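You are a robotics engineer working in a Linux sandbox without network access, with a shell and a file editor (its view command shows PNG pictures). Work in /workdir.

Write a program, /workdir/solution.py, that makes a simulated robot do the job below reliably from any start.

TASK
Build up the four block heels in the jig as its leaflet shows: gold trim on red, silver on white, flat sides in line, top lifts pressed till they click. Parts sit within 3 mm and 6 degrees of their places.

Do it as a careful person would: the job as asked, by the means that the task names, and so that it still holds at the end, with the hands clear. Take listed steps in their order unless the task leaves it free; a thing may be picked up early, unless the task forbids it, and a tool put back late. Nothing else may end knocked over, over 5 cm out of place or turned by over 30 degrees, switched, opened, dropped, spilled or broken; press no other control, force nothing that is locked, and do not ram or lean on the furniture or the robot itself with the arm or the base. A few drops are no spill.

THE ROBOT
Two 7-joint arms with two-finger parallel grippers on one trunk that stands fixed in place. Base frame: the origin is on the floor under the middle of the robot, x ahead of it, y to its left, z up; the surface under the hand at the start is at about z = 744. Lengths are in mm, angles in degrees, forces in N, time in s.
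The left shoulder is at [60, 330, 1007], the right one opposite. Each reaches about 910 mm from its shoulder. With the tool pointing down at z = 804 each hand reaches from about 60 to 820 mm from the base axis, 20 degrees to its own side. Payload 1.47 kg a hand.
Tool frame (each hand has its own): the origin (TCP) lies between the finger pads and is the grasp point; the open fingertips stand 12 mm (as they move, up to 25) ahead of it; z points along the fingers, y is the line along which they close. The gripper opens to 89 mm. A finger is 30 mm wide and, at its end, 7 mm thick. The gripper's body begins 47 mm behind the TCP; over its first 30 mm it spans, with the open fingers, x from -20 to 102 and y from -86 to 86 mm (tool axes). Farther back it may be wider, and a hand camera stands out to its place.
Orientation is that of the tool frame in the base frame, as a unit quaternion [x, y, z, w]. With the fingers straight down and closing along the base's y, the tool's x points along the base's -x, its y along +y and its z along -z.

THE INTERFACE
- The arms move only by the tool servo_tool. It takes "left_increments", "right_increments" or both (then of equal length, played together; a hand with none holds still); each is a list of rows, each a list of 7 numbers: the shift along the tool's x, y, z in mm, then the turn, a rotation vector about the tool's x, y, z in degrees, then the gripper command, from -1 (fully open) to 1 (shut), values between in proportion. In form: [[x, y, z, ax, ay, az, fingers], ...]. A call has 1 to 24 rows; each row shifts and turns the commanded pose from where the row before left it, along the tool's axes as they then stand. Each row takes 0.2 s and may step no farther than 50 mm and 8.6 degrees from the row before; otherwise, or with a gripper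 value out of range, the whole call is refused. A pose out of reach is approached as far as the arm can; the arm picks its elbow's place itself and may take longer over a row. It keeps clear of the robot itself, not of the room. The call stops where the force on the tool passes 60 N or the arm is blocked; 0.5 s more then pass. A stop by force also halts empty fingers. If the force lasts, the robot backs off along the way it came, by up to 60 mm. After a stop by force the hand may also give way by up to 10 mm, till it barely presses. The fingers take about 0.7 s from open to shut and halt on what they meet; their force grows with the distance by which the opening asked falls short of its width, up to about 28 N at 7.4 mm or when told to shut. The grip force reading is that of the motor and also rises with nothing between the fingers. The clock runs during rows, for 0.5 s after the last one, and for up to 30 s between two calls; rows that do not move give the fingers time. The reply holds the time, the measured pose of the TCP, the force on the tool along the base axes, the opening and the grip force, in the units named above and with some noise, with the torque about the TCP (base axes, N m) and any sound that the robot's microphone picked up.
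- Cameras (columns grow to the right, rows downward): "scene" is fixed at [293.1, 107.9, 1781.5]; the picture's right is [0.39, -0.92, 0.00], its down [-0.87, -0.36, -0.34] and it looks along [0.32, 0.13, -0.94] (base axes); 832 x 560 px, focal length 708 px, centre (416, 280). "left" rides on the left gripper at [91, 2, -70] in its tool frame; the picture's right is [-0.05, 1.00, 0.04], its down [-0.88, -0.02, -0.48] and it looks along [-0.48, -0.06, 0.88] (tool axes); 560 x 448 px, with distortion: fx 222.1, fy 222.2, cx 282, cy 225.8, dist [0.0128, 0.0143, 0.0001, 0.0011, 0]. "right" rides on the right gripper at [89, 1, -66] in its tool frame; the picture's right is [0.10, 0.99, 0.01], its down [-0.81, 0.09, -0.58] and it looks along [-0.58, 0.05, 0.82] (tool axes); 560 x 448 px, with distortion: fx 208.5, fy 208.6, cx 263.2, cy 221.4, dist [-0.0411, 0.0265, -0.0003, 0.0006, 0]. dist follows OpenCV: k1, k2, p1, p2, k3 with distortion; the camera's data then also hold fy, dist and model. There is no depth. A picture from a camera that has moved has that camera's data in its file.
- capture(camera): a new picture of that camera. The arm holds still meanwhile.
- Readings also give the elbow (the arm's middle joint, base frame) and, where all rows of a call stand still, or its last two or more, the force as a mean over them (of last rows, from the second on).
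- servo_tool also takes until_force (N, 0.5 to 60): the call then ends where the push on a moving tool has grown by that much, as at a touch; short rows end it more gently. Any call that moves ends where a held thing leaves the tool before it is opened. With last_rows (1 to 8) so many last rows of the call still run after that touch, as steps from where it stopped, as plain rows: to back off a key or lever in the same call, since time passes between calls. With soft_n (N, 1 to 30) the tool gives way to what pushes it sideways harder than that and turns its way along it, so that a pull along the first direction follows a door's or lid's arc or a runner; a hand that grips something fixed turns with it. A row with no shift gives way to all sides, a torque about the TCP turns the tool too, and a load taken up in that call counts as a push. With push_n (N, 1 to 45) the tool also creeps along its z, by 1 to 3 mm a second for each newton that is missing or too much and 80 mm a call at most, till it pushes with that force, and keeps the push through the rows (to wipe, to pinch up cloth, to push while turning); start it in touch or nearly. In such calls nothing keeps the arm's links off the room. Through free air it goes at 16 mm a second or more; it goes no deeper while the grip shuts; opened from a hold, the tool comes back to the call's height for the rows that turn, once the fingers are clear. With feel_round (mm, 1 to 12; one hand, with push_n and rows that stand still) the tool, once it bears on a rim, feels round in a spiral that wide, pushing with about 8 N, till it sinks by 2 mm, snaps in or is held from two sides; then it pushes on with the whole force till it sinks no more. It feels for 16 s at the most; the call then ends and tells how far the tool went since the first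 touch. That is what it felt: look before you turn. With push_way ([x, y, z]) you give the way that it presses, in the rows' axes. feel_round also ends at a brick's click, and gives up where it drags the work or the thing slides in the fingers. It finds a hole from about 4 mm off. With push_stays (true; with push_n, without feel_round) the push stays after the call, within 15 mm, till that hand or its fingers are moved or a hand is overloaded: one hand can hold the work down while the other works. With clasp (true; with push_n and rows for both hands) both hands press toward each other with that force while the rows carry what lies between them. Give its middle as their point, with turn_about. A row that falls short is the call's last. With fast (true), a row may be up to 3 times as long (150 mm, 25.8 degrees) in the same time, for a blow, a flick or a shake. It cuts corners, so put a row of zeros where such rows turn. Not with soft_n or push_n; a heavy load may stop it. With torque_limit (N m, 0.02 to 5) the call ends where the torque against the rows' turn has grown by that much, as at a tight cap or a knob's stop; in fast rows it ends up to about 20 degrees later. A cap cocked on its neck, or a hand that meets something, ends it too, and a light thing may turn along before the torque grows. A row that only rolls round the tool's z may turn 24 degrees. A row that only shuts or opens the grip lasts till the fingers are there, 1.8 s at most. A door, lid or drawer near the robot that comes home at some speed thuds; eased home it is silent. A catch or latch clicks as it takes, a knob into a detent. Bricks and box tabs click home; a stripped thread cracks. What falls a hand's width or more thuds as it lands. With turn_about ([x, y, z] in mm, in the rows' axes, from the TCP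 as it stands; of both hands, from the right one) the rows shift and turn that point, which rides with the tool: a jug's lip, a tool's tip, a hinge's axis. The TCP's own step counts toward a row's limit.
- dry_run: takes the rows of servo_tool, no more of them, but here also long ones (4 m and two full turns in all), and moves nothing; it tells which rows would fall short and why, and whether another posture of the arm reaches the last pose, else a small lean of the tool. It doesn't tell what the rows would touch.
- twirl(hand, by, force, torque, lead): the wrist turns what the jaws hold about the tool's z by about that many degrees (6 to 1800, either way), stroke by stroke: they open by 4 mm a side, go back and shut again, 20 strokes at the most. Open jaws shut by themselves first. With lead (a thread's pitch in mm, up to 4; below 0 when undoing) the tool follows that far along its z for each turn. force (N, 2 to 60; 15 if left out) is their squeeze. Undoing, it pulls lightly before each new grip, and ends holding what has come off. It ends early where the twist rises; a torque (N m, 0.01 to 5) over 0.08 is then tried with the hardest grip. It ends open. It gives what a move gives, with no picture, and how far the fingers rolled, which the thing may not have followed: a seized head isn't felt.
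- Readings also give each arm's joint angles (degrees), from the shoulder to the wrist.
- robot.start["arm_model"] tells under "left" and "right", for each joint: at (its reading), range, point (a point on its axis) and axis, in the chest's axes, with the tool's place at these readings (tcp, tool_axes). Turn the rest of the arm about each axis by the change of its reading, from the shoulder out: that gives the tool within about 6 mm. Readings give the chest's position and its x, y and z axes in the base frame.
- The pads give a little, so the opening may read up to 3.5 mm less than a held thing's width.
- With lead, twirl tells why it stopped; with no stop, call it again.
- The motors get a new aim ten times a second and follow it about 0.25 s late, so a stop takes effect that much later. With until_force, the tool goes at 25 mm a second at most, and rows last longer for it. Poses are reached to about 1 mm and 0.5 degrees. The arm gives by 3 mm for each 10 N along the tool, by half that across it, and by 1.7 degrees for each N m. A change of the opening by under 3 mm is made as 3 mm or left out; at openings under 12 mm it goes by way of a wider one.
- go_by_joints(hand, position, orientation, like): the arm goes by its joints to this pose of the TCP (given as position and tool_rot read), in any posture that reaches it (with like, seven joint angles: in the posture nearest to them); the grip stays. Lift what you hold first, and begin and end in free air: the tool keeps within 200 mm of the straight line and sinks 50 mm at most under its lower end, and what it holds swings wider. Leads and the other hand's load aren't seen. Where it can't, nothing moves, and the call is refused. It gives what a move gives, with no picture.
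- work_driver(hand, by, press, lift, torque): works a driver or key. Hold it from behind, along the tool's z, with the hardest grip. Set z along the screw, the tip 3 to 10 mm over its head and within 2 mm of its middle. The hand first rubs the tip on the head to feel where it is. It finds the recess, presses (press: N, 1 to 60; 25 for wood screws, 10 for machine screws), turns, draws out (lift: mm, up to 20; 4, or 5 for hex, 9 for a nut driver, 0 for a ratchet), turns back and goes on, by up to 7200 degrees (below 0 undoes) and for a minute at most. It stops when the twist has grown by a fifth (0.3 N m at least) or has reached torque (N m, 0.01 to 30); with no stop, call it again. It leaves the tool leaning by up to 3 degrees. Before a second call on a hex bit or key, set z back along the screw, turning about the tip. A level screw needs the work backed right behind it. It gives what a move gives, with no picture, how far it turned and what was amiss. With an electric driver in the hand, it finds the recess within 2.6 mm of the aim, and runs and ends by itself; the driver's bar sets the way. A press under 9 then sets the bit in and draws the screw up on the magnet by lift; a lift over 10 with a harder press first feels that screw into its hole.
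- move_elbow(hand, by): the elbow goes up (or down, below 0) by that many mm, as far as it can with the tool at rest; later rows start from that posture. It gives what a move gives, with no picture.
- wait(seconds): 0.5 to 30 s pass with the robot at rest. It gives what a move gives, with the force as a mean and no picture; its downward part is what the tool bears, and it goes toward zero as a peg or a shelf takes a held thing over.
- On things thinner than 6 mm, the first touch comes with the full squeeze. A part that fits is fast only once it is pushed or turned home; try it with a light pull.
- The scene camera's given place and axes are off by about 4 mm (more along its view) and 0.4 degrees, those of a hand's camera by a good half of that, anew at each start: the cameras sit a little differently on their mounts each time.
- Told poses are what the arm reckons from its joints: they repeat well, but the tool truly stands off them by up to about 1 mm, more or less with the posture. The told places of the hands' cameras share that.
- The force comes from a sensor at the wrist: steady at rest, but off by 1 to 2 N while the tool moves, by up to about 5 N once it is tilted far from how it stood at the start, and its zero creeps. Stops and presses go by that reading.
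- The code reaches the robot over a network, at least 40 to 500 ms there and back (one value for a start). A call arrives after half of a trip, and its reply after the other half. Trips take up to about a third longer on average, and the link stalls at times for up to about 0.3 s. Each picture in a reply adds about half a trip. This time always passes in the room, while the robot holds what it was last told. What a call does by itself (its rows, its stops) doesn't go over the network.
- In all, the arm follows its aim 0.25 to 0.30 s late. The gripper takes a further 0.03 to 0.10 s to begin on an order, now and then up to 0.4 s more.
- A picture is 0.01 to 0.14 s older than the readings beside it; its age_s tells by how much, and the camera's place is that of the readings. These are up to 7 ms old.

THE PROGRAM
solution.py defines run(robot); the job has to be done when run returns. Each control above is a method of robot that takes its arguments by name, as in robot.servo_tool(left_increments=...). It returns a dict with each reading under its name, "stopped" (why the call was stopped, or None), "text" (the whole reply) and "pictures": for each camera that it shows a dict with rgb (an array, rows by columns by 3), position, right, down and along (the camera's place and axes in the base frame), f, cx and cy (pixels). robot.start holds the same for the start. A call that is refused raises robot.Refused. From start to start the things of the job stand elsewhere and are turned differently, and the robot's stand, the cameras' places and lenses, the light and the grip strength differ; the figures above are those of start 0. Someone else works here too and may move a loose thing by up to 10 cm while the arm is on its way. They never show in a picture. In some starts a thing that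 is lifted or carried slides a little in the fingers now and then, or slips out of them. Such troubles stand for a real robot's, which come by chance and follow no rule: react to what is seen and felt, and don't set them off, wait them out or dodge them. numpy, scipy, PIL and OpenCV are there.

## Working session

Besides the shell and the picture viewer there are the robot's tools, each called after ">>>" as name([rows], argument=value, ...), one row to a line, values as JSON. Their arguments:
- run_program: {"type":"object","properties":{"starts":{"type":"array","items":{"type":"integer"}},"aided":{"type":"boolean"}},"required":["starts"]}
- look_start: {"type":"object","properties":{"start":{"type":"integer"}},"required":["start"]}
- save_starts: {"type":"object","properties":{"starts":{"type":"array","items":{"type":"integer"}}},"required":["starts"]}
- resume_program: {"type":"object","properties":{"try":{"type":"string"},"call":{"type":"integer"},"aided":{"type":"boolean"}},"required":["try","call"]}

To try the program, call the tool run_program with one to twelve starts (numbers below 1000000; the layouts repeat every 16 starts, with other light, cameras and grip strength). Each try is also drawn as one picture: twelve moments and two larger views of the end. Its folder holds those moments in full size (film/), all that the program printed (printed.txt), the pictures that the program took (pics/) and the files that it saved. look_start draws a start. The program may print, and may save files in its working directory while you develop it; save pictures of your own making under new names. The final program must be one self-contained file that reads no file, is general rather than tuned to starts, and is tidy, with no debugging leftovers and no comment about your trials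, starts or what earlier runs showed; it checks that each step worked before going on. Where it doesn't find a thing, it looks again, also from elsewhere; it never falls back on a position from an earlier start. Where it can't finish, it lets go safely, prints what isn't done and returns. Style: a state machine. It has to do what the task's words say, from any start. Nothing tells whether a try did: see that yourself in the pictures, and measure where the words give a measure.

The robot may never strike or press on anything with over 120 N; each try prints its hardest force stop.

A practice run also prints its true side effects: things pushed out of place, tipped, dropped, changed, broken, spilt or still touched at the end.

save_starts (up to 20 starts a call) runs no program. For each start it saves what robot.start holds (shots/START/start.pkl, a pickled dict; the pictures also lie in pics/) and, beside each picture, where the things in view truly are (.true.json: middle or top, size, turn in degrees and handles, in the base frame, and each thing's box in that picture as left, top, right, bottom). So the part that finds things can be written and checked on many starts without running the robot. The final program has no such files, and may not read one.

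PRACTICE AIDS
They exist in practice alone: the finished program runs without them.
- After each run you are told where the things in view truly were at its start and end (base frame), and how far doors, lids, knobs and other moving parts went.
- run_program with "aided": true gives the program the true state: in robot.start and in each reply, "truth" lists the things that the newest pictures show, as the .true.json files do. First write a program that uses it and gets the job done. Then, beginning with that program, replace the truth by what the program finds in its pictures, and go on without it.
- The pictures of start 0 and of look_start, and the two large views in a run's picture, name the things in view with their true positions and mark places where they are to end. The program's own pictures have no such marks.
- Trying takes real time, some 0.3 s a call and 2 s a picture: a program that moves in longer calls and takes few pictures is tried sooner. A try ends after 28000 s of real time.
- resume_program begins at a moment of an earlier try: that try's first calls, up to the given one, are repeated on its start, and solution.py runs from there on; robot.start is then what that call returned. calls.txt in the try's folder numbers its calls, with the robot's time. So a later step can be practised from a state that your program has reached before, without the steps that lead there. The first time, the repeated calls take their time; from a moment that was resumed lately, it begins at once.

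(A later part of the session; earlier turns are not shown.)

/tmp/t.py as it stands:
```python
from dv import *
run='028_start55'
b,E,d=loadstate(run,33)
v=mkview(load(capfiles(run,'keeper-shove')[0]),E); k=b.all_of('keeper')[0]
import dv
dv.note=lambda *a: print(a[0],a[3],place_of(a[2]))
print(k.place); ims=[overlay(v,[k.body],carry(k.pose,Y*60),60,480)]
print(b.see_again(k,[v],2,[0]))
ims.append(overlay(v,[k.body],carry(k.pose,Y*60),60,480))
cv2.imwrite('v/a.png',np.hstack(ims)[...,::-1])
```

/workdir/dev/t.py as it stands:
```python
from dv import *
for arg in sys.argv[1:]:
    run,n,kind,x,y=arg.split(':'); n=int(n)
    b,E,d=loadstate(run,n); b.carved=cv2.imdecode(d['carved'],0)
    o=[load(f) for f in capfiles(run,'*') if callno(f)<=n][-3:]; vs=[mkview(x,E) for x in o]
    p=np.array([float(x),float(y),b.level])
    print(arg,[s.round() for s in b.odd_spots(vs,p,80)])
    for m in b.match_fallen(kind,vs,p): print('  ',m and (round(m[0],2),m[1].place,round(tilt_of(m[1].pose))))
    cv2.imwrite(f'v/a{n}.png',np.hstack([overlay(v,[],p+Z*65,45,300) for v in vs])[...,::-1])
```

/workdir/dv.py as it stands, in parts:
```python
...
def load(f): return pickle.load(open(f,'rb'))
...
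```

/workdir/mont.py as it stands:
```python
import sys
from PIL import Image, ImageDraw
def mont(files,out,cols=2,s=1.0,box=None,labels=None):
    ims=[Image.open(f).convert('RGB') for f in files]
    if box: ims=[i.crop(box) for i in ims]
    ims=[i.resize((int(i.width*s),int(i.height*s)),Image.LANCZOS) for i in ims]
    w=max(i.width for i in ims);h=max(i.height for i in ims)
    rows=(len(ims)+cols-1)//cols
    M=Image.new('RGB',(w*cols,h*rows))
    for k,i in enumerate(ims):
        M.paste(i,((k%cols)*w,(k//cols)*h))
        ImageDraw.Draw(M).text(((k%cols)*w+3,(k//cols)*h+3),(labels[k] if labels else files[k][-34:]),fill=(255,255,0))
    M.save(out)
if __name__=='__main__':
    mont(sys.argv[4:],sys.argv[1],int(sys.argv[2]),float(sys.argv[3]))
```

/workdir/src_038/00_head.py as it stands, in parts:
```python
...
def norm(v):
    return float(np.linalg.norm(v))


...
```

```bash
cd /workdir; cat dev/endcalc.py | head -60; ls runs | tail -30; ls runs/038_start114 | head -20
```

```text
import numpy as np
# keeper x,y,yaw ; then per nest (from +y): heel, trim, lift as x,y,yaw
D={110:[(533,179,-92),(569,283,-92,569,283,-92,569,283,-91),(567,213,-92,568,213,-92,567,212,-92),(565,142,-92,565,142,-92,565,142,-91),(563,73,-91,563,73,-91,563,73,-92)],
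111:[(642,-1,-87),(670,106,-87,670,106,-87,671,106,-87),(673,35,-86,673,35,-86,673,35,-88),(677,-35,-87,677,-35,-87,677,-35,-89),(678,-105,-87,678,-105,-87,678,-105,-88)],
112:[(566,263,-88),(594,370,-88,595,369,-88,595,370,-91),(597,300,-89,598,300,-88,597,300,-88),(599,231,-87,600,231,-87,600,231,-87),(602,160,-88,604,160,-87,603,160,-88)],
113:[(551,230,-88),(584,345,-89,585,345,-89,584,345,-89),(585,269,-89,586,269,-89,586,270,-88),(588,194,-89,589,194,-89,589,194,-89),(588,118,-88,588,118,-89,588,118,-90)],
114:[(590,121,-82),(610,239,-82,610,239,-82,611,239,-82),(620,163,-82,620,163,-82,620,163,-82),(631,87,-87,632,87,-85,632,87,-82),(642,11,-82,642,12,-82,642,11,-83)],
115:[(568,79,-86),(594,193,-87,594,193,-87,595,193,-87),(599,119,-88,599,119,-85,599,119,-87),(605,44,-86,605,43,-88,605,44,-87),(610,-31,-86,611,-31,-86,610,-31,-86)],
116:[(552,11,-89),(586,127,-89,586,128,-89,587,127,-89),(587,51,-89,587,51,-89,587,51,-90),(588,-27,-90,589,-27,-90,589,-27,-89),(589,-105,-89,590,-105,-89,589,-105,-89)],
117:[(594,19,-92),(628,122,-91,628,122,-92,629,122,-93),(626,52,-92,627,52,-92,626,52,-93),(624,-17,-91,625,-16,-92,624,-17,-92),(622,-85,-92,622,-85,-93,622,-85,-93)],
118:[(540,29,-87),(568,135,-87,570,135,-86,569,135,-87),(570,65,-88,570,66,-88,570,65,-86),(574,-4,-86,574,-4,-88,574,-4,-87),(577,-74,-88,577,-74,-88,577,-74,-91)],
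119:[(567,-20,-87),(596,95,-88,597,94,-87,597,95,-88),(600,20,-87,601,20,-87,600,20,-87),(604,-55,-86,604,-55,-86,604,-55,-85),(606,-131,-87,607,-130,-87,607,-131,-87)],
120:[(577,97,-83),(599,216,-82,599,216,-82,600,216,-83),(608,139,-84,608,139,-84,608,139,-85),(618,63,-82,618,64,-83,618,63,-83),(627,-13,-83,627,-12,-83,627,-13,-83)],
121:[(539,-1,-89),(569,104,-87,570,105,-88,570,104,-89),(570,34,-89,571,34,-88,571,34,-89),(571,-36,-89,571,-36,-89,571,-36,-90),(571,-105,-89,571,-105,-89,571,-105,-88)]}
for s,(k,*N) in D.items():
    N=np.array(N,float).reshape(4,3,3); d=N[0,0,:2]-N[3,0,:2]; sc=np.hypot(*d)/3/69.87
    a=np.radians(k[2]+90); ex=np.array([np.cos(a),np.sin(a)]); ey=np.array([-ex[1],ex[0]])
    P=np.array(k[:2])+sc*(33.13*ex+np.outer(1.5-np.arange(4),69.87*ey))
    e=N[...,:2]-P[:,None]
    print(s,'max mm %.1f'%np.linalg.norm(e,axis=2).max(),'heel dx',(e[:,0]@ex).round(1),'max deg',np.abs(N[...,2]-k[2]).max())
import glob,pickle,collections
J=collections.defaultdict(list)
for run in sorted(glob.glob('runs/02[4-7]*')+glob.glob('runs/03[35]*')):
    fs=sorted(glob.glob(run+'/state*.pkl'))
    if fs: J[int(run.split('start')[1])%16].append(pickle.load(open(fs[-1],'rb'))['jig'])
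print()
for s,(k,*N) in D.items():
    j=np.mean(J[s%16],0); N=np.array(N,float).reshape(4,3,3); sc=j[4]
    a=np.radians(j[3]); ex=np.array([np.cos(a),np.sin(a)]); ey=np.array([-ex[1],ex[0]])
    P=np.array(k[:2])+sc*(33.13*ex+np.outer(1.5-np.arange(4),69.87*ey)); e=N[...,:2]-P[:,None]
    print(s,len(J[s%16]),'yaw %.2f sc %.3f'%(j[3],sc),'max mm %.1f'%np.linalg.norm(e,axis=2).max(),'heel dx',(e[:,0]@ex).round(1),'max deg',np.abs(N[...,2]+90-j[3]).max().round(1))
034_start104
034_start105
034_start106
034_start107
034_start108
034_start109
035_start101
035_start107
035_start108
035_start62
035_start63
035_start64
035_start65
035_start66
035_start67
035_start72
036_start66
037_start65
038_start110
038_start111
038_start112
038_start113
038_start114
038_start115
038_start116
038_start117
038_start118
038_start119
038_start120
038_start121
calls.txt
film
film.png
pics
printed.txt
solution.py
```

```bash
cd /workdir && grep -n "def see_again" -A 48 src/37_bench.py; grep -n "def refit" -B1 -A 40 src/30_fit.py
```

```text
333:    def see_again(self, thing, views, reach=6, yaws=(0, -8, 8)):
334-        """Bring a thing's pose up to date; tells whether it is still about where it was."""
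335-        if thing.kind == "tube" and tilt_of(thing.pose) < 15:
336-            top = carry(thing.pose, Z * TUBE_LENGTH * self.scale)
337-            mouths = [self.tube_mouth(view, top) for view in best_views(views, top, 3)]
338-            mouths = [mouth for mouth in mouths if mouth is not None]
339-            thing.pose = shift(*np.mean(mouths or [top], 0) - top) @ thing.pose
340-            note("seen", thing, thing.pose, len(mouths), views[-1])
341-            return bool(mouths)
342-        screens, offsets = self.screens(thing), offsets_within(reach, 0.75)
343-        if thing.kind == "keeper" and not views[0].shows(views[0].project(thing.corners), 4).all():
344-            offsets = np.outer(np.arange(-reach, reach + 0.1, 0.75), np.cross(thing.pose[:3, 1], Z))
345-        poses = [moved_to(turn(Z * yaw) @ thing.pose, thing.place) for yaw in yaws]
346-        _, pose = search(views, thing.shape, poses, offsets, screens)[0]
347-        rocking = 2 if 15 < tilt_of(pose) < 60 else 0.05
348-        leeway = 1.5, 1.5, 0.05 + rocking / 20, rocking, rocking, 5
349-        pose, share = refit(views, thing.shape, pose, leeway, (3, 2, 2), screens)
350-        note("seen", thing, pose, share, views[-1])
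351-        if share < SEEN_SHARE * clarity(thing.kind):
352-            return False
353-        thing.pose = pose
354-        return thing.kind != "keeper" or abs(self.keeper_offset(pose, views)) < 12
355-
356-    def see_covered_trim(self, trim, view):
357-        """Bring up to date how a plate under a lift is turned; tells whether that can be seen.
358-
359-        Its flat side mirrors the keeper, so that it is less red than the heel under its edge.
360-        """
361-        edge = self.scale * np.linspace((-TRIM_RADIUS, -13.5, 0), (-TRIM_RADIUS, 13.5, 0), 28)
362-        edges = edge + np.arange(-3.5, 3.6, 0.125)[:, None, None] * X
363-        across = 1.2 * X * norm(view.eye - trim.place) / view.focal[0]
364-
365-        def contrast(pose):
366-            plate, heel = (np.log(sample(view.rgb, view.project(carry(pose, line))) + 12)
367-                           for line in (edges + across, edges - across))
368-            return ((heel - plate) @ (1, -0.5, -0.5)).mean(1).max()
369-
370-        pose = max((trim.pose @ turn(Z * yaw) for yaw in np.arange(-35, 35, 0.5)), key=contrast)
371-        note("seen", trim, pose, contrast(pose), view)
372-        if contrast(pose) < 0.05:
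373-            return False
374-        trim.pose = pose
375-        return True
85-
86:def refit(views, shape, pose, leeway, reaches=(4, 3, 2, 2), screens=(), axes=np.eye(4)):
87-    """A shape's pose fitted to pictures, and the share of its edges that matched.
88-
89-    leeway holds three shifts and three turns, along and about the given axes.
90-    """
91-    frame = moved_to(axes, place_of(pose))
92-
93-    def posed(values):
94-        return frame @ shift(*values[:3]) @ turn(values[3:]) @ inverse(frame) @ pose
95-
96-    values, shares = adjust(lambda trial: [(view, shape, posed(trial)) for view in views],
97-                            np.zeros(6), leeway, reaches, screens)
98-    shares = shares[np.isfinite(shares)]
99-    return posed(values), float(shares.mean()) if len(shares) else 0.0
100-
101-
102-def search(views, shape, poses, offsets, screens=()):
103-    """The poses, each at its best offset and with its score, the best first."""
104-    found = []
105-    for pose in poses:
106-        scores = np.mean([edge_scores(view, shape, pose, offsets, screens) for view in views], 0)
107-        found.append((scores.max(), shift(*offsets[scores.argmax()]) @ pose))
108-    return sorted(found, key=lambda item: -item[0])
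109-
110-
111-def dark_spot(view, point, radius):
112-    """Where a hole lies near a point and level with it, and how dark it is against its rim."""
113-    spots = point + offsets_within(3.5, 0.15)
114-    patterns = offsets_within(0.8 * radius, radius / 4), circle(radius + 1.1, 0)
115-    inside, rim = (np.log(sample(view.light, view.project(spots[:, None] + pattern)) + 25)
116-                   for pattern in patterns)
117-    best = (rim.mean(1) - inside.mean(1)).argmax()
118-    return spots[best], np.percentile(rim[best], 15) - np.percentile(inside[best], 15)
```

```bash
cd /workdir && cat lg.sh; cat dev/yawtrack.py; ./lg.sh 035_start66 'heel 3' 2>&1 | cut -c1-200 | head -60
```

```text
#!/bin/sh
# lg.sh run 'step regex' : the log of a step
awk -v p="STATE $2" '/^# STATE/{on=($0~p)} on' runs/$1*/log.txt | grep -v ' capture ' | sed -e "s/{'until_force': \([0-9]*\)}/u\1/" -e 's/stopped in row \([0-9]*\) ([a-z]* hand)/stop\1/' -e 's/  */ /g' -e 's/servo //' | cut -c1-${3:-190}
import sys,glob,pickle,numpy as np
for run in sorted(glob.glob(f'runs/{sys.argv[1]}*')):
    last={}; out=[]
    for f in sorted(glob.glob(run+'/cap*.pkl')):
        tag=f.split('_')[-1][:-4]
        if not tag.startswith(('trim','lift')): continue
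        T=pickle.load(open(f,'rb')).get('truth',[])
        for t in T:
            if 'trim' in t['name']:
                h=[x for x in T if 'block heel' in x['name'] and np.hypot(*np.subtract(x['centre'],t['centre'])[:2])<4 and 22<t['centre'][2]-x['centre'][2]<31]
                if h:
                    k=round(h[0]['centre'][1]/35); k=min(list(last)+[k],key=lambda q:abs(q-k)-1.5*(q in last)); d=(t['yaw']-h[0]['yaw']+180)%360-180
                    if k not in last or abs(d-last[k])>=2: out.append(f'[{k}] {d:.0f}@{tag}'); last[k]=d
    print(run,'; '.join(out))
# STATE heel 3 approach call 96
97 206.2 go_by l p [501.1, -181.8, 842.4] F [-0.8, -0.4, 0.3] gap 49.6 0.0 
98 207.7 l [0. 0. 0.] p [501.4, -181.3, 842.4] F [0.0, 0.3, 0.2] gap 55.6 0.1 
# seen heel share 0.91 moved [ 0.37 -0.27 -0.01] turned [ 0. 0. -0.2] true-est [0.1 0.1 0.7] yaw -0.4 tilt 0/0.0
100 211.1 l [ 0.31 -0.36 32.01] u5 p [501.9, -180.6, 810.2] F [0.1, 0.4, 0.2] gap 55.6 0.1 
# seen heel share 0.87 moved [ 0.02 0.08 -0.01] turned [ 0. 0. -0.3] true-est [ 0.1 -0. 0.8] yaw -0.2 tilt 0/0.0
102 213.5 l [ 0.27 -0.02 14.01] u5 p [501.3, -181.3, 795.5] F [0.2, 0.2, 0.1] gap 55.6 0.2 
103 215.0 l [-0.04 -0.35 9. ] u5 p [501.5, -182.4, 786.8] F [-0.3, 0.0, 0.2] gap 55.6 0.0 
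104 216.3 l [-0.59 -0.27 5. ] u5 p [501.9, -181.0, 781.4] F [0.1, 0.3, 0.0] gap 55.6 0.1 
# STATE heel 3 grip call 104
105 218.3 l [0. 0. 0.] p [502.2, -181.2, 782.0] F [0.2, 0.4, 0.2] gap 41.2 27.6 
# held heel share 0.79 moved [0.06 0.33 0. ] turned [-0.2 -0.1 -0.7] true-est [-0.2 -0.1 0.7] yaw -0.9 tilt 0/0.3
107 221.3 l [ -0.14 -0.04 -60. ] p [501.6, -180.6, 842.6] F [0.3, 0.3, -0.4] gap 41.2 28.0 
# STATE heel 3 carry_over call 107
108 223.7 go_by l p [616.4, 24.5, 851.8] F [2.1, 2.9, 0.6] gap 0.0 22.0 stopped (left hand): the held thing left the tool; the commanded pose is now the measured one
# TROUBLE heel 3 carry_over the left arm was stopped on its way: stopped (left hand): the held thing left the tool; the commanded pose is now the measured one
# STATE heel 3 recover call 108
109 225.0 l [ 0.3 -0.59 -0.1 ] p [615.1, 21.2, 851.6] F [0.1, 0.2, 0.2] gap 0.0 22.3 
110 227.7 l [ -0.1 -0.08 -45. ] p [614.8, 21.6, 896.9] F [0.2, 0.3, -0.1] gap 0.0 22.7 
# STATE heel 3 search call 110
111 231.3 go_by l p [614.6, 20.7, 879.9] F [0.2, 0.3, 0.1] gap 0.0 22.5 
113 235.1 go_by l p [615.4, 20.4, 880.3] F [0.3, 0.1, -0.1] gap 0.0 23.0 
115 238.9 go_by l p [615.1, 20.9, 880.0] F [0.2, 0.3, 0.2] gap 0.0 22.1 
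# ! lost at [615. 21. 730.] []
# STATE heel 3 choose call 116
# cost 14.5
# PLAN heel 3 right [497.26 -6.05 756.26] t99>0 g1 lean 62 37 yaw 0 RELAY [514.71 -29.53 730.03]
# STATE heel 3 approach call 116
117 271.6 go_by l p [531.9, 533.0, 1018.5] F [0.2, 0.1, 0.1] gap 0.0 22.7 
118 273.9 go_by l p [149.6, 679.7, 1081.9] F [0.4, 0.0, -0.2] gap 0.0 22.8 
119 276.5 go_by r p [477.5, -505.7, 962.1] F [-0.8, 1.2, -0.4] gap 88.8 0.0 
120 279.8 go_by r p [471.1, 13.0, 826.6] F [2.3, 0.3, 0.9] gap 88.8 0.1 
121 281.6 r [0. 0. 0.] p [471.3, 13.0, 826.7] F [2.3, 0.3, 0.9] gap 60.1 0.2 
# seen heel share 1.00 moved [-0.78 -0.92 -0.01] turned [-0. -0. 0.1] true-est [ 0.6 0.7 -0.4] yaw -177.3 tilt 99/98.8
123 285.0 r [-28.3 1.24 14.96] u5 p [471.3, 12.0, 794.9] F [2.2, 0.0, 0.8] gap 60.1 0.1 
# seen heel share 1.00 moved [-0.06 0.01 -0.01] turned [-0. -0. 0.] true-est [ 0.7 0.7 -0.4] yaw -177.3 tilt 99/98.8
125 287.4 r [-12.61 0.09 6.14] u5 p [471.0, 12.6, 780.6] F [2.1, 0.3, 0.6] gap 60.1 0.1 
126 288.9 r [-8.03 0.22 4.06] u5 p [470.3, 12.1, 771.0] F [2.0, 0.2, 0.9] gap 60.1 0.0 
127 290.2 r [-4.44 -0.19 2.3 ] u5 p [470.3, 12.4, 765.9] F [1.9, 0.1, 1.0] gap 60.1 0.0 
# STATE heel 3 grip call 127
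128 292.3 r [0. 0. 0.] p [470.4, 12.7, 765.9] F [2.0, 0.0, 1.0] gap 44.7 27.3 
# held heel share 0.98 moved [0.08 0.17 0.15] turned [-0. 1.1 0. ] true-est [0.2 0.7 0.1] yaw -178.2 tilt 99/100.0
130 295.4 r [ 52.96 0.06 -28.2 ] p [470.1, 12.1, 826.1] F [2.0, 0.6, 0.0] gap 44.7 27.7 
# STATE heel 3 put_down call 130
131 296.7 go_by r p [470.5, 11.5, 865.7] F [2.2, 0.2, 0.7] gap 44.7 27.7 
132 300.3 go_by r p [527.1, -39.1, 862.1] F [0.0, 0.9, -0.5] gap 44.7 27.6 
133 301.6 go_by r p [526.5, -38.4, 805.4] F [0.0, 1.2, -1.2] gap 44.7 27.3 
134 305.9 r [30.54 0. 40.84] u4 p [527.3, -38.6, 761.5] F [0.2, 1.0, 0.5] gap 44.7 27.6 stop17: touch
135 307.5 r [0. 0. 0.] p [526.7, -39.2, 761.4] F [0.0, 1.2, -0.3] gap 60.1 0.1 
136 309.9 r [ 0. 0. -20.] p [535.4, -45.7, 777.2] F [0.0, 1.6, -0.3] gap 60.1 0.0 
137 311.8 r [-26.95 -0. -36.04] p [536.1, -45.2, 821.7] F [0.1, 1.2, -0.2] gap 60.1 0.0 
# STATE heel 3 search call 137
138 314.2 go_by r p [515.1, -29.4, 879.5] F [0.0, 0.7, -0.1] gap 60.1 0.0 
140 318.1 go_by r p [514.7, -29.7, 879.7] F [-0.1, 0.5, 0.1] gap 60.1 0.0 
142 321.9 go_by r p [514.2, -28.8, 879.6] F [-0.3, 0.7, 0.5] gap 60.1 0.0 
# ! lost at [515. -30. 730.] [([516.0, -29.0, 755.0], -127.0, 0)]
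# STATE heel 3 choose call 143
# cost 1.0
# PLAN heel 3 left [515.27 -29.38 729.95] t0>0 g2 lean 0 0 yaw 0 final
# STATE heel 3 approach call 143
```

```bash
cd /workdir && cat dev/bystate.py; cat dev/log.py; cat dev/devjob.py; cat build.sh; ls runs | grep -E "start(2|18|34|50|66|82|98|114)$"
```

```text
import sys,glob,pickle,re,numpy as np,collections
stat=collections.defaultdict(list)
for pre in sys.argv[1:]:
  for run in sorted(glob.glob(f'runs/{pre}*')):
    S=[(int(m[2]),m[1]) for m in re.findall(r'# STATE (.*) (\w+) call (\d+)',open(run+'/log.txt').read())]
    last=[]
    for f in sorted(glob.glob(run+'/cap*.pkl')):
        tag=f.split('/')[-1].split('_',2)[2][:-4]; n=int(f.split('/cap')[1][:4])
        T=pickle.load(open(f,'rb')).get('truth',[]); K=[t for t in T if 'block heel' in t['name']]
        for t in T:
            kind='trim' if 'trim' in t['name'] else 'lift' if t['name'].endswith('top lift') else 'heel' if 'block heel' in t['name'] else None
            if not kind or t['tilt']>5 or (kind=='heel' and tag.startswith('heel')): continue
            if kind!='heel' and not any(np.hypot(*np.subtract(x['centre'],t['centre'])[:2])<4 and 22<t['centre'][2]-x['centre'][2]<34 for x in K): continue
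            o=[x for x in last if x[0]==kind and np.hypot(*np.subtract(x[1],t['centre'])[:2])<6]
            if o:
                st=[s for c,s in S if o[0][3]<=c<n and s in('insert','straighten','press')]
                d=(t['yaw']-o[0][2]+180)%360-180
                if len(st)==1: stat[kind,tag[:4],st[0]].append((d,run[5:8]+'_'+run[14:]+':'+str(n)))
                last.remove(o[0])
            last.append((kind,t['centre'],t['yaw'],n))
for k,v in sorted(stat.items()): print(k,len(v),sum(abs(d)==2 for d,_ in v),' '.join(f'{d:.0f}@{w}' for d,w in v if abs(d)>=3)[:400])


import pickle, time
np.set_printoptions(precision=2, suppress=True, linewidth=170)
class Logged:
    def __init__(s, robot, verbose=False):
        s._r=robot; s.start=robot.start; s.Refused=robot.Refused; s.n=0; s.last=dict(robot.start); s.tag=''; s.verbose=verbose
        s.f=open('log.txt','w'); s.truth=robot.start.get('truth')
        for c in ('left','right','scene'):
            if c not in s.start['pictures']: s.start['pictures'][c]=robot.capture(camera=c)['pictures'][c]; s.n+=1
        pickle.dump({k:v for k,v in robot.start.items()},open('start.pkl','wb'))
    def note(s,*a):
        print('#',*a,file=s.f,flush=True)
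    def __getattr__(s,name):
        def call(**kw):
            try: o=getattr(s._r,name)(**kw); s.n+=1
            except s.Refused as e:
                s.note('! REFUSED',name,str(e)[:60],*[np.round(kw[k],0) for k in('position','like') if k in kw],'from',np.round(s.last.get(str(kw.get('hand'))+'_joint angles',0))); raise
            if 'truth' in o: s.truth=o['truth']
            if name=='capture':
                d=dict(o); d['last']={k:v for k,v in s.last.items() if k not in('pictures','text','truth','arm_model')}
                pickle.dump(d,open(f"cap{s.n:04d}_{kw['camera']}_{s.tag}.pkl",'wb')); print(s.n,'capture',kw['camera'],s.tag,file=s.f,flush=True)
            elif name!='dry_run':
                s.last.update(o); h=kw.get('hand') or ('right' if 'right_increments' in kw else 'left')
                rows=kw.get(h+'_increments'); opt={k:v for k,v in kw.items() if 'increments' not in k and k not in('hand','position','orientation','like')}
                extra=[l for l in o['text'].split('\n') if not l.startswith(('left','right','time','chest'))]
                print(s.n,o['time'],name[:5],h[0],np.sum(rows,0)[:3] if rows else '',opt or '','p',o[h+'_position'],'F',o[h+'_force'],'gap',o[h+'_finger_gap'],o[h+'_gripper_force'],' | '.join(e.replace('the force on the tool changed by as much as was asked; the commanded pose now lies on the row\'s line, as far along as the tool got','touch') for e in extra),file=s.f,flush=True)
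            return o
        return call


import traceback
NAMES={'heel':'block heel','keeper':'keeper','tube':'tube','trim':'trim','lift':'lift'}
class DevJob(Job):
    def __init__(s, robot):
        super().__init__(robot); s.robot=robot; s.k=0; globals()['note']=s.note
        names=[n for n in vars(Job) if not n.startswith('_')]
        for name in names[names.index('survey'):]: setattr(s,name,s.wrapped(name,getattr(s,name)))
        if 'RESUME' in globals():
            d=pickle.load(open(RESUME,'rb')); b=s.bench; b.set_jig(d['jig']); b.labels=d['labels']; b.top=cv2.imdecode(d['top'],0); b.clutter=cv2.imdecode(d['clutter'],0)
            b.carved=cv2.imdecode(d.get('carved',d['clutter']),0); b.things+=[Thing(k,b.scale,p,c) for k,p,c in d['things']]
            for t,(i,done) in zip(s.steps,d['steps']): t.part,t.done=b.things[i] if i else None,done
            for a,e in zip(s.hands.arms,d['E']): a.mount_error[:]=e; a.grip=float(np.clip(1-2*a.gap/FULL_GAP,-1,1))
            s.survey=s.choose; s.lost_at=np.array(globals().get("LOST",b.jig.place),float)
    def wrapped(s,name,f):
        def g():
            s.robot.tag=f'{s.step}'.replace(' ','')+'-'+name; t=time.process_time()
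            if name=='choose': s.dump()
            s.robot.note('STATE',s.step,name,'call',s.robot.n)
            try: r=f()
            except Trouble as e: s.robot.note('TROUBLE',s.step,name,e); raise
            if name in('measure_jig','find_parts'): s.robot.note('jig',s.bench.jig.place,round(yaw_of(s.bench.jig.pose),2),'level',round(s.bench.level,2),'scale',round(s.bench.scale,3),*[a.mount_error for a in s.hands.arms],s.bench.labels)
            if name=='find_parts': s.robot.note('found',len(s.bench.things))
            if name=='choose' and r==s.approach: s.robot.note('PLAN',s.step,s.arm.side,s.part.place,f't{tilt_of(s.part.pose):.0f}>{tilt_of(s.plan.goal):.0f} g{s.plan.grasp.good_for}','lean',round(180-tilt_of(s.part.pose@s.plan.grasp.tool)),round(180-tilt_of(s.plan.goal@s.plan.grasp.tool)),'yaw',round(yaw_of(s.plan.grasp.tool)),'final' if s.plan.final else f'RELAY {place_of(s.plan.goal)}')
            return r
        g.__name__=name
        return g
    def dump(s):
        b=s.bench
        d=dict(jig=[*b.jig.place,yaw_of(b.jig.pose),b.scale],labels=b.labels,top=cv2.imencode('.png',b.top)[1],carved=cv2.imencode('.png',b.carved)[1],clutter=cv2.imencode('.png',b.clutter)[1],things=[(t.kind,t.pose,t.colour) for t in b.things[1:]],E=[a.mount_error for a in s.hands.arms],steps=[(b.things.index(t.part) if t.part in b.things else None,t.done) for t in s.steps])
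        pickle.dump(d,open(f'state{s.robot.n:04d}.pkl','wb'))
    def err(s,thing,pose):
        c=[t for t in (s.robot.truth or []) if NAMES.get(thing.kind,'#') in t['name']]
        if not c: return ''
        k=thing.shape.corners; mid=carry(pose,(k.min(0)+k.max(0))/2); t=min(c,key=lambda t:norm(mid-t['centre']))
        return f"true-est {np.round(t['centre']-mid,1)} yaw {wrap(t['yaw']+90-yaw_of(pose)) if thing.kind!='tube' else 0:.1f} tilt {t['tilt']}/{tilt_of(pose):.1f}"
    def note(s,what,*a):
        if what in('seen','held'):
            thing,pose,share,view=a; old=view.tool@s.arm.hold if what=='held' else thing.pose
            d=place_of(pose)-place_of(old); r=turn_of(pose@inverse(old))
            if what=='held': d=d@view.tool[:3,:3]; r=r@view.tool[:3,:3]
            s.robot.note(what,thing.kind,f'share {share:.2f} moved',d,'turned',r.round(1),s.err(thing,pose))
            im=cv2.resize(view.rgb,None,fx=2,fy=2,interpolation=cv2.INTER_CUBIC).clip(0,255).astype(np.uint8)
            for p in edge_pixels(view,thing.shape,pose,s.bench.screens(thing) if what=='seen' else ())[1]: cv2.circle(im,(int(round(2*p[0]+.5)),int(round(2*p[1]+.5))),1,(0,255,255),-1)
            if thing.kind not in('jig','keeper'): im=cv2.getRectSubPix(im,(280,280),tuple(map(float,2*view.project(carry(pose,thing.shape.corners.mean(0))))))
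            cv2.imwrite(f'ov{s.robot.n:04d}_{s.robot.tag}_{what}_{thing.kind}.jpg',im[...,::-1])
        elif what=='lost':
            s.dump()
            cv2.imwrite(f'lost{s.robot.n:04d}.jpg',np.hstack([v.rgb for v in a[0]])[...,::-1].astype(np.uint8))
            s.robot.note('! lost at',a[1].round(),[(t['centre'],t['yaw'],t['tilt']) for t in s.robot.truth or [] if NAMES[s.step.kind] in t['name'] and 'rack' not in t['name'] and norm((t['centre']-a[1])[:2])<130])
        else: s.robot.note(what,*a)
def run(robot):
    robot=Logged(robot)
    try: DevJob(robot).run()
    except Exception: print(traceback.format_exc()[-900:])
#!/bin/sh
# dev build; "./build.sh final" gives the clean program
cd /workdir
if [ "$1" = final ]; then cat src/*.py | grep -v "^ *note(" > solution.py; else cat src/*.py dev/log.py dev/devjob.py $1 > solution.py; fi
python3 -c "import solution"
011_start2
017_start2
025_start18
027_start50
035_start66
036_start66
038_start114
```

```bash
cd /workdir && cat > dev/heeltrack.py <<'EOF'
import sys,glob,pickle,re,numpy as np
END=[]
for pre in sys.argv[1:]:
  for run in sorted(glob.glob(f'runs/{pre}*')):
    fs=sorted(glob.glob(run+'/state*.pkl'))
    if not fs: continue
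    j=pickle.load(open(fs[-1],'rb'))['jig']; a=np.radians(j[3]); ex=np.array([np.cos(a),np.sin(a)]); ey=np.array([-ex[1],ex[0]])
    P=np.array(j[:2])+j[4]*np.outer(1.5-np.arange(4),69.87*ey)
    last={}; out={k:[] for k in range(4)}; fin={}; tag=''
    for f in sorted(glob.glob(run+'/cap*.pkl')):
        tag=f.split('/')[-1].split('_',2)[2][:-4]; n=int(f.split('/cap')[1][:4])
        for t in pickle.load(open(f,'rb')).get('truth',[]):
            if 'block heel' in t['name'] and t['tilt']<4 and abs(t['centre'][2]-j[2]-22*j[4])<4:
                d=np.linalg.norm(P-t['centre'][:2],axis=1); k=d.argmin()
                if d[k]<6:
                    y=(t['yaw']+90-j[3]+180)%360-180; fin[k]=y
                    if k not in last or abs(y-last[k])>=1.9: out[k].append(f'{y:.1f}@{n}{tag}'); last[k]=y
    if tag.startswith('lift4'): END+=list(fin.values())
    for k in fin:
        if abs(fin[k])>=3.3: print(run,k+1,'end %.1f'%fin[k],'; '.join(out[k])[:330])
E=np.abs(END); print(len(E),[(t,int((E>t).sum())) for t in (1,2,3,4,5,6)])
EOF
timeout 570 python3 -m dev.heeltrack 024 025 026 035
```

```text
runs/026_start16 1 end -5.3 -1.3@77heel1-check; -5.3@92heel2-check
runs/035_start66 3 end -4.9 1.1@168heel3-check; -1.9@589lift3-check; -6.9@613lift3-check; -4.9@632lift3-check
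104 [(1, 16), (2, 5), (3, 1), (4, 1), (5, 0), (6, 0)]
```

```bash
cd /workdir && cat runs/038_start114/printed.txt; sed -n '135,180p' runs/038_start114/calls.txt | cut -c1-170; cat dev/pc.py; ls runs/038_start114/pics | sed -n '80,125p' | tr '\n' ' '; cat t.py | head -50
```

```text
heel 3: the part is not where it was
All four heels are built up.
135 246.9 s servo_tool
136 247.0 s capture
137 248.8 s go_by_joints
138 250.2 s servo_tool
139 254.5 s servo_tool
140 255.6 s servo_tool
141 257.0 s servo_tool
142 257.1 s capture
143 261.0 s go_by_joints
144 262.8 s go_by_joints
145 264.5 s go_by_joints
146 266.3 s go_by_joints
147 267.7 s servo_tool
148 267.8 s capture
149 270.4 s servo_tool
150 270.5 s capture
151 272.2 s servo_tool
152 273.4 s servo_tool
153 274.7 s servo_tool
154 276.1 s servo_tool
155 276.2 s capture
156 278.4 s servo_tool
157 281.9 s go_by_joints
158 282.8 s servo_tool
159 282.9 s capture
160 285.0 s servo_tool
161 285.8 s servo_tool
162 286.7 s servo_tool
163 289.3 s servo_tool
164 290.5 s servo_tool
165 291.8 s servo_tool
166 293.4 s servo_tool
167 293.5 s capture
168 299.3 s go_by_joints
169 302.1 s go_by_joints
170 303.9 s go_by_joints
171 305.6 s go_by_joints
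172 305.6 s capture
173 309.4 s go_by_joints
174 310.6 s servo_tool
175 310.7 s capture
176 313.4 s servo_tool
177 313.5 s capture
178 315.1 s servo_tool
179 316.4 s servo_tool
180 317.4 s servo_tool
import json,sys
from dv import *
from PIL import Image
def pview(run,n):
    f=glob.glob(f'runs/{run}/pics/{int(n):03d}_*.json')[0]; d=json.load(open(f)); d['rgb']=np.array(Image.open(f[:-4]+'png').convert('RGB'))
    v=View(d,np.zeros(6)); v.raw=d['rgb']; return v
def crop(v,p,mm=32,size=300):
    r=mm*v.focal[0]/norm(v.eye-np.array(p,float)); c=v.project(np.array(p,float)); k=size/(2*r)
    return cv2.warpAffine(v.raw,np.array([[k,0,-k*(c[0]-r)],[0,k,-k*(c[1]-r)]]),(size,size),flags=cv2.INTER_CUBIC)
if __name__=='__main__':
    run=sys.argv[1]; p=eval(sys.argv[2])
    ims=[crop(pview(run,n),p) for n in sys.argv[3:]]
    while len(ims)%4: ims.append(ims[0]*0)
    cv2.imwrite('v/a.png',np.vstack([np.hstack(ims[i:i+4]) for i in range(0,len(ims),4)])[...,::-1])
152_left.png 161_left.json 161_left.png 168_left.json 168_left.png 174_right.json 174_right.png 177_right.json 177_right.png 182_right.json 182_right.png 186_right.json 186_right.png 195_right.json 195_right.png 201_left.json 201_left.png 204_left.json 204_left.png 206_left.json 206_left.png 212_left.json 212_left.png 216_left.json 216_left.png 223_left.json 223_left.png 234_left.json 234_left.png 237_left.json 237_left.png 240_left.json 240_left.png 245_left.json 245_left.png 249_left.json 249_left.png 257_left.json 257_left.png 260_left.json 260_left.png 262_left.json 262_left.png 267_left.json 267_left.png 272_left.json import dv
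from dv import *
from dev.pc import *
b,E,d=loadstate('035_start66'); b.things=[b.jig]
for f in sorted(glob.glob('runs/038_start114/pics/*.json')):
    n=int(f.split('/')[-1][:3]); j=json.load(open(f)); p=np.array([631,87,792.])
    if n<150 or norm(p-j['position'])>215 or angle_between(p-j['position'],j['along'])>40: continue
    v=pview('038_start114',n); got=[]; dv.note=lambda *a: got.append(a)
    h=Thing('heel',b.scale,b.nest(2)); b.see_again(h,[v],6)
    print(f"{n}:{wrap(yaw_of(got[0][2])-yaw_of(b.jig.pose)):.1f}/{got[0][3]:.2f}@y{j['position'][1]:.0f}z{j['position'][2]:.0f}",end='  ')
```

```bash
cd /workdir && python3 mont.py v/a.png 2 1.2 runs/038_start114/pics/161_left.png runs/038_start114/pics/168_left.png && ls runs/038_start114/pics | grep png | sed -n '28,46p' | tr '\n' ' '
```

```text
094_left.png 100_left.png 107_left.png 116_left.png 119_left.png 122_left.png 129_right.png 131_right.png 133_right.png 140_left.png 143_left.png 148_left.png 152_left.png 161_left.png 168_left.png 174_right.png 177_right.png 182_right.png 186_right.png 
```

View /workdir/v/a.png

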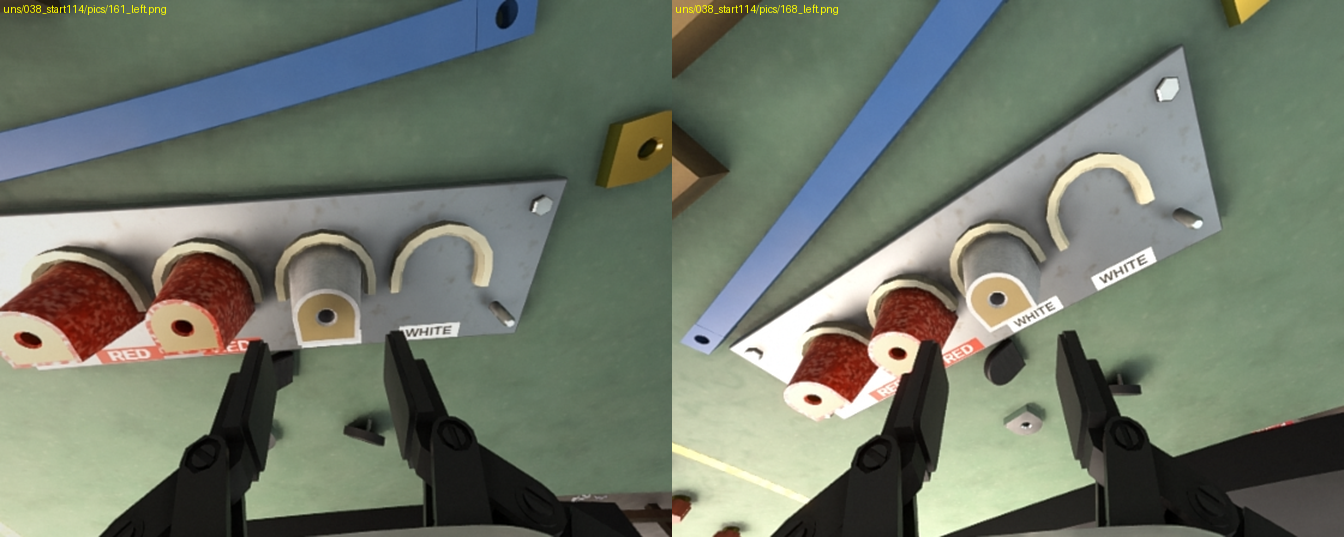

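```bash
cd /workdir && python3 t.py; echo; python3 -m dev.pc 038_start114 '(631,87,792)' 152 161 168 195
```

```text
152:-7.0/0.32@y95z907  161:1.4/0.67@y93z912  168:-4.0/0.75@y48z927  186:-4.0/0.44@y-60z938  195:-4.6/0.63@y-56z948  216:2.2/0.52@y28z897  223:1.6/0.55@y26z903  234:1.7/0.54@y27z893  272:4.8/0.71@y139z924  279:4.6/0.71@y138z928  294:-3.9/0.72@y62z922  302:-4.4/0.71@y64z929  317:0.2/0.58@y-35z938  324:-1.3/0.57@y-34z942  363:6.5/0.41@y169z954  372:0.5/0.57@y170z949  391:0.4/0.55@y95z898  400:2.0/0.65@y96z896  415:1.9/0.56@y-82z920  422:-0.5/0.65@y-82z920  513:-0.9/0.65@y167z969  520:-1.4/0.65@y168z966  523:-2.6/0.41@y168z900  536:3.9/0.71@y125z946  550:2.1/0.64@y97z908  557:0.4/0.52@y97z903  560:-2.8/0.52@y97z900  573:0.9/0.46@y96z895  576:-5.3/0.43@y97z901  591:-7.4/0.53@y50z945  602:-9.9/0.43@y95z902  606:-8.2/0.43@y96z901  623:-9.9/0.57@y46z946  665:3.7/0.41@y20z939  672:3.6/0.36@y20z937  675:-6.8/0.41@y-9z905  689:2.6/0.48@y65z950  
```

View /workdir/v/a.png

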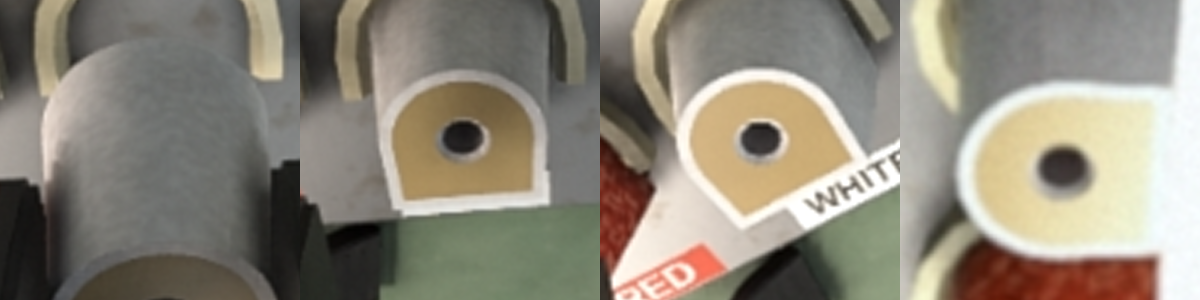

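```bash
cd /workdir && cat src/20_shape.py src/25_parts.py
```

```text
# ----------------------------------------------------------------- shapes

def circle(radius, z, x=0.0, y=0.0, corners=20):
    angles = np.arange(corners) * 2 * math.pi / corners
    return np.column_stack([x + radius * np.cos(angles), y + radius * np.sin(angles),
                            np.full(corners, z)])


def rectangle(x0, x1, y0, y1, z):
    return np.array([[x0, y0, z], [x1, y0, z], [x1, y1, z], [x0, y1, z]], float)


def d_outline(flat, corner, middle, side, back, z, corners=17):
    """A heel's outline round its bore: flat side toward -x, round back toward +x."""
    angles = np.linspace(-math.pi / 2, math.pi / 2, corners)
    arc = np.column_stack([middle + (back - middle) * np.cos(angles), side * np.sin(angles),
                           np.full(corners, z)])
    return np.vstack([[-flat, -corner, z], arc, [-flat, corner, z]])


class Shape:
    """Convex bodies and surface marks, with points along all of their edges."""

    def __init__(self, spacing=2.5):
        self.spacing = spacing
        self.bodies, self.planes = [], []
        self.edges = np.zeros((0, 5, 3))

    def add_edge(self, a, b, one, other, widths=(99.0, 99.0)):
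        """An edge between two faces, given by their normals and their widths."""
        count = max(1, round(norm(b - a) / self.spacing))
        rows = np.empty((count, 5, 3))
        rows[:, 0] = a + np.outer((np.arange(count) + 0.5) / count, b - a)
        sharp = one is other or one @ other < 0.7
        rows[:, 1:] = unit(b - a), one, other, (*widths, sharp)
        self.edges = np.concatenate([self.edges, rows])

    def add_body(self, low, high, edges=("low", "high", "side")):
        """The solid between two anticlockwise outlines."""
        self.bodies.append(np.vstack([low, high]))
        planes = ConvexHull(self.bodies[-1]).equations
        self.planes.append(np.unique(planes.round(4), axis=0))
        sides = unit(np.cross(np.roll(low, -1, 0) - low, high - low))
        height, width = high[0, 2] - low[0, 2], np.ptp(high[:, :2], axis=0).min()
        for i, side in enumerate(sides):
            j = (i + 1) % len(sides)
            if "low" in edges:
                self.add_edge(low[i], low[j], -Z, side, (width, height))
            if "high" in edges:
                self.add_edge(high[i], high[j], Z, side, (width, height))
            if "side" in edges:
                self.add_edge(low[i], high[i], sides[i - 1], side, (width, width))
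        return self

    def add_mark(self, outline, normal=Z, closed=True):
        for a, b in zip(outline if closed else outline[:-1], np.roll(outline, -1, 0)):
            self.add_edge(a, b, normal, normal)
        return self

    def scaled(self, scale):
        shape = Shape(self.spacing)
        shape.bodies = [body * scale for body in self.bodies]
        shape.planes = [planes * [1, 1, 1, scale] for planes in self.planes]
        shape.edges = self.edges * np.array([scale, 1, 1, 1, 1])[:, None]
        return shape

    @property
    def corners(self):
        return np.vstack(self.bodies)

    def grounded(self, pose):
        """The pose, turned as the given one, in which the shape touches down at the origin."""
        corners = carry(pose, self.corners)
        low, high = corners.min(0), corners.max(0)
        return shift(*-(low + high)[:2] / 2, -low[2]) @ pose

    def holds(self, points):
        return np.any([(points @ planes[:, :3].T + planes[:, 3]).max(1) < 0
                       for planes in self.planes], 0)

    def exits(self, starts, ends, margin=0.0):
        """At what share of its length each line leaves the shape; 0 where it misses it."""
        shares = np.zeros(len(starts))
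        for planes in self.planes:
            depth = starts @ planes[:, :3].T + planes[:, 3] - margin
            slope = (ends - starts) @ planes[:, :3].T
            slope[np.abs(slope) < 1e-9] = 1e-9
            enter = np.where(slope < 0, -depth / slope, 0).max(1, initial=0)
            leave = np.where(slope > 0, -depth / slope, 1).min(1, initial=1)
            shares = np.maximum(shares, leave * (enter < leave))
        return shares

    def hides(self, points, eye, margin=-0.15):
        return self.exits(points, eye, margin) > 0

    def edges_seen(self, eye, focal):
        """The indices of the edge points that show as edges from the eye."""
        points, _, one, other, facts = self.edges.transpose(1, 0, 2)
        sight = eye - points
        sight *= focal / (sight * sight).sum(1, keepdims=True)
        first = (one * sight).sum(1) * facts[:, 0]
        second = (other * sight).sum(1) * facts[:, 1]
        outline = (first > 0) != (second > 0)
        crease = (facts[:, 2] > 0) & (np.minimum(first, second) > 2.5)
        seen = np.flatnonzero(outline | crease)
        return seen[~self.hides(points[seen], eye)]


# ---------------------------------------- the kit's measures, before scaling

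JIG_THICKNESS = 11.9
NEST_PITCH, NEST_HEIGHT = 69.87, 7.8
PIN_X, PIN_Y, PIN_HEIGHT = -33.13, 147.5, 19.0
LABEL_X = (-58.9, -45.2)
KEEPER_LENGTH, KEEPER_WIDTH, KEEPER_HEIGHT, KEEPER_FEET = 318.7, 17.3, 12.6, 3.4
HEEL_FOOT, HEEL_TOP, HEEL_HEIGHT, HEEL_BORE = 22.6, 16.75, 44.0, 4.45
HEEL_SIDE_TILT = 97.9
TUBE_RADIUS, TUBE_BORE, TUBE_LENGTH = 3.75, 1.8, 34.7
TRIM_RADIUS, TRIM_HEIGHT = 16.55, 7.9
LIFT_HEIGHT, LIFT_PIN, LIFT_TILT = 7.9, 11.4, 36.5
TUBE_RACK, LIFT_RACK = (31.4, 126.7, 19.1), (26.0, 223.5, 17.5)
TUBE_PITCH, TUBE_OVER_BENCH, TUBE_TOP = 31.1, 39.3, 51.0


def jig_shape():
    shape = Shape(spacing=4)
    shape.add_body(rectangle(-59.6, 47.5, -169.2, 169.2, -JIG_THICKNESS),
                   rectangle(-58.9, 46.8, -168.5, 168.5, 0), ["high"])
    for y in np.arange(-1.5, 2) * NEST_PITCH:
        shape.add_mark(rectangle(*LABEL_X, y - 21.35, y + 21.35, 0), closed=False)
        inner, outer = (d_outline(12, r, 0, r, r - 0.3, NEST_HEIGHT, 9) for r in (25.2, 30.35))
        shape.add_mark(np.vstack([outer, inner[::-1]]) + Y * y)
    for y in (-PIN_Y, PIN_Y):
        shape.add_body(circle(3.65, 0, PIN_X, y), circle(3.65, PIN_HEIGHT - 1.5, PIN_X, y),
                       ["low", "side"])
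        shape.add_mark(circle(2.3, PIN_HEIGHT, PIN_X, y, 10))
    return shape


def keeper_shape():
    shape = Shape(spacing=3)
    x, end, foot = KEEPER_WIDTH / 2, KEEPER_LENGTH / 2, 135.9
    for y0, y1, z, edges in ((-end, end, KEEPER_FEET, "high"), (-foot, foot, KEEPER_FEET, "low"),
                             (-end, -foot, 0, "low"), (foot, end, 0, "low")):
        shape.add_body(rectangle(-x, x, y0, y1, z), rectangle(-x, x, y0, y1, KEEPER_HEIGHT),
                       [edges])
    for y in (-PIN_Y, PIN_Y):
        shape.add_mark(circle(3.9, KEEPER_HEIGHT, 0, y))
    return shape


def heel_shape():
    foot = d_outline(22.75, 21.45, 0, HEEL_FOOT, 22.45, 0)
    top = d_outline(16.6, 15.9, 0, HEEL_TOP, HEEL_TOP, HEEL_HEIGHT)
    return Shape().add_body(foot, top).add_mark(circle(HEEL_BORE, HEEL_HEIGHT))


def tube_shape():
    shape = Shape().add_body(circle(TUBE_RADIUS, 0), circle(TUBE_RADIUS, TUBE_LENGTH))
    return shape.add_mark(circle(TUBE_BORE, TUBE_LENGTH, corners=12))


def trim_shape():
    low, high = (d_outline(TRIM_RADIUS, 15.8, 0, TRIM_RADIUS, TRIM_RADIUS, z)
                 for z in (0, TRIM_HEIGHT))
    return Shape().add_body(low, high).add_mark(circle(4.95, TRIM_HEIGHT))


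def lift_shape():
    low, high = (d_outline(16.5, 15.5, 0, 16.2, 16.2, z) for z in (0, LIFT_HEIGHT))
    pin = (circle(1.5, z, corners=12) for z in (-LIFT_PIN, 0))
    return Shape().add_body(low, high).add_body(*pin, [])


def rack_shape(width, length, height):
    low, high = (rectangle(-width / 2, width / 2, -length / 2, length / 2, z) for z in (0, height))
    return Shape(spacing=4).add_body(low, high, ["high"])


SHAPES = {"jig": jig_shape(), "tube rack": rack_shape(*TUBE_RACK),
          "lift rack": rack_shape(*LIFT_RACK), "heel": heel_shape(), "keeper": keeper_shape(),
          "tube": tube_shape(), "trim": trim_shape(), "lift": lift_shape()}
HEIGHTS = {"heel": HEEL_HEIGHT, "keeper": KEEPER_HEIGHT, "tube": TUBE_LENGTH,
           "trim": TRIM_HEIGHT, "lift": LIFT_HEIGHT}


class Thing:
    """A part or a fixture, where it was last seen."""

    def __init__(self, kind, scale, pose, colour=None):
        self.kind, self.pose, self.colour = kind, pose, colour
        self.shape = SHAPES[kind].scaled(scale)

    @property
    def place(self):
        return place_of(self.pose)

    @property
    def corners(self):
        return carry(self.pose, self.shape.corners)

    @property
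    def body(self):
        return self.shape, self.pose
```

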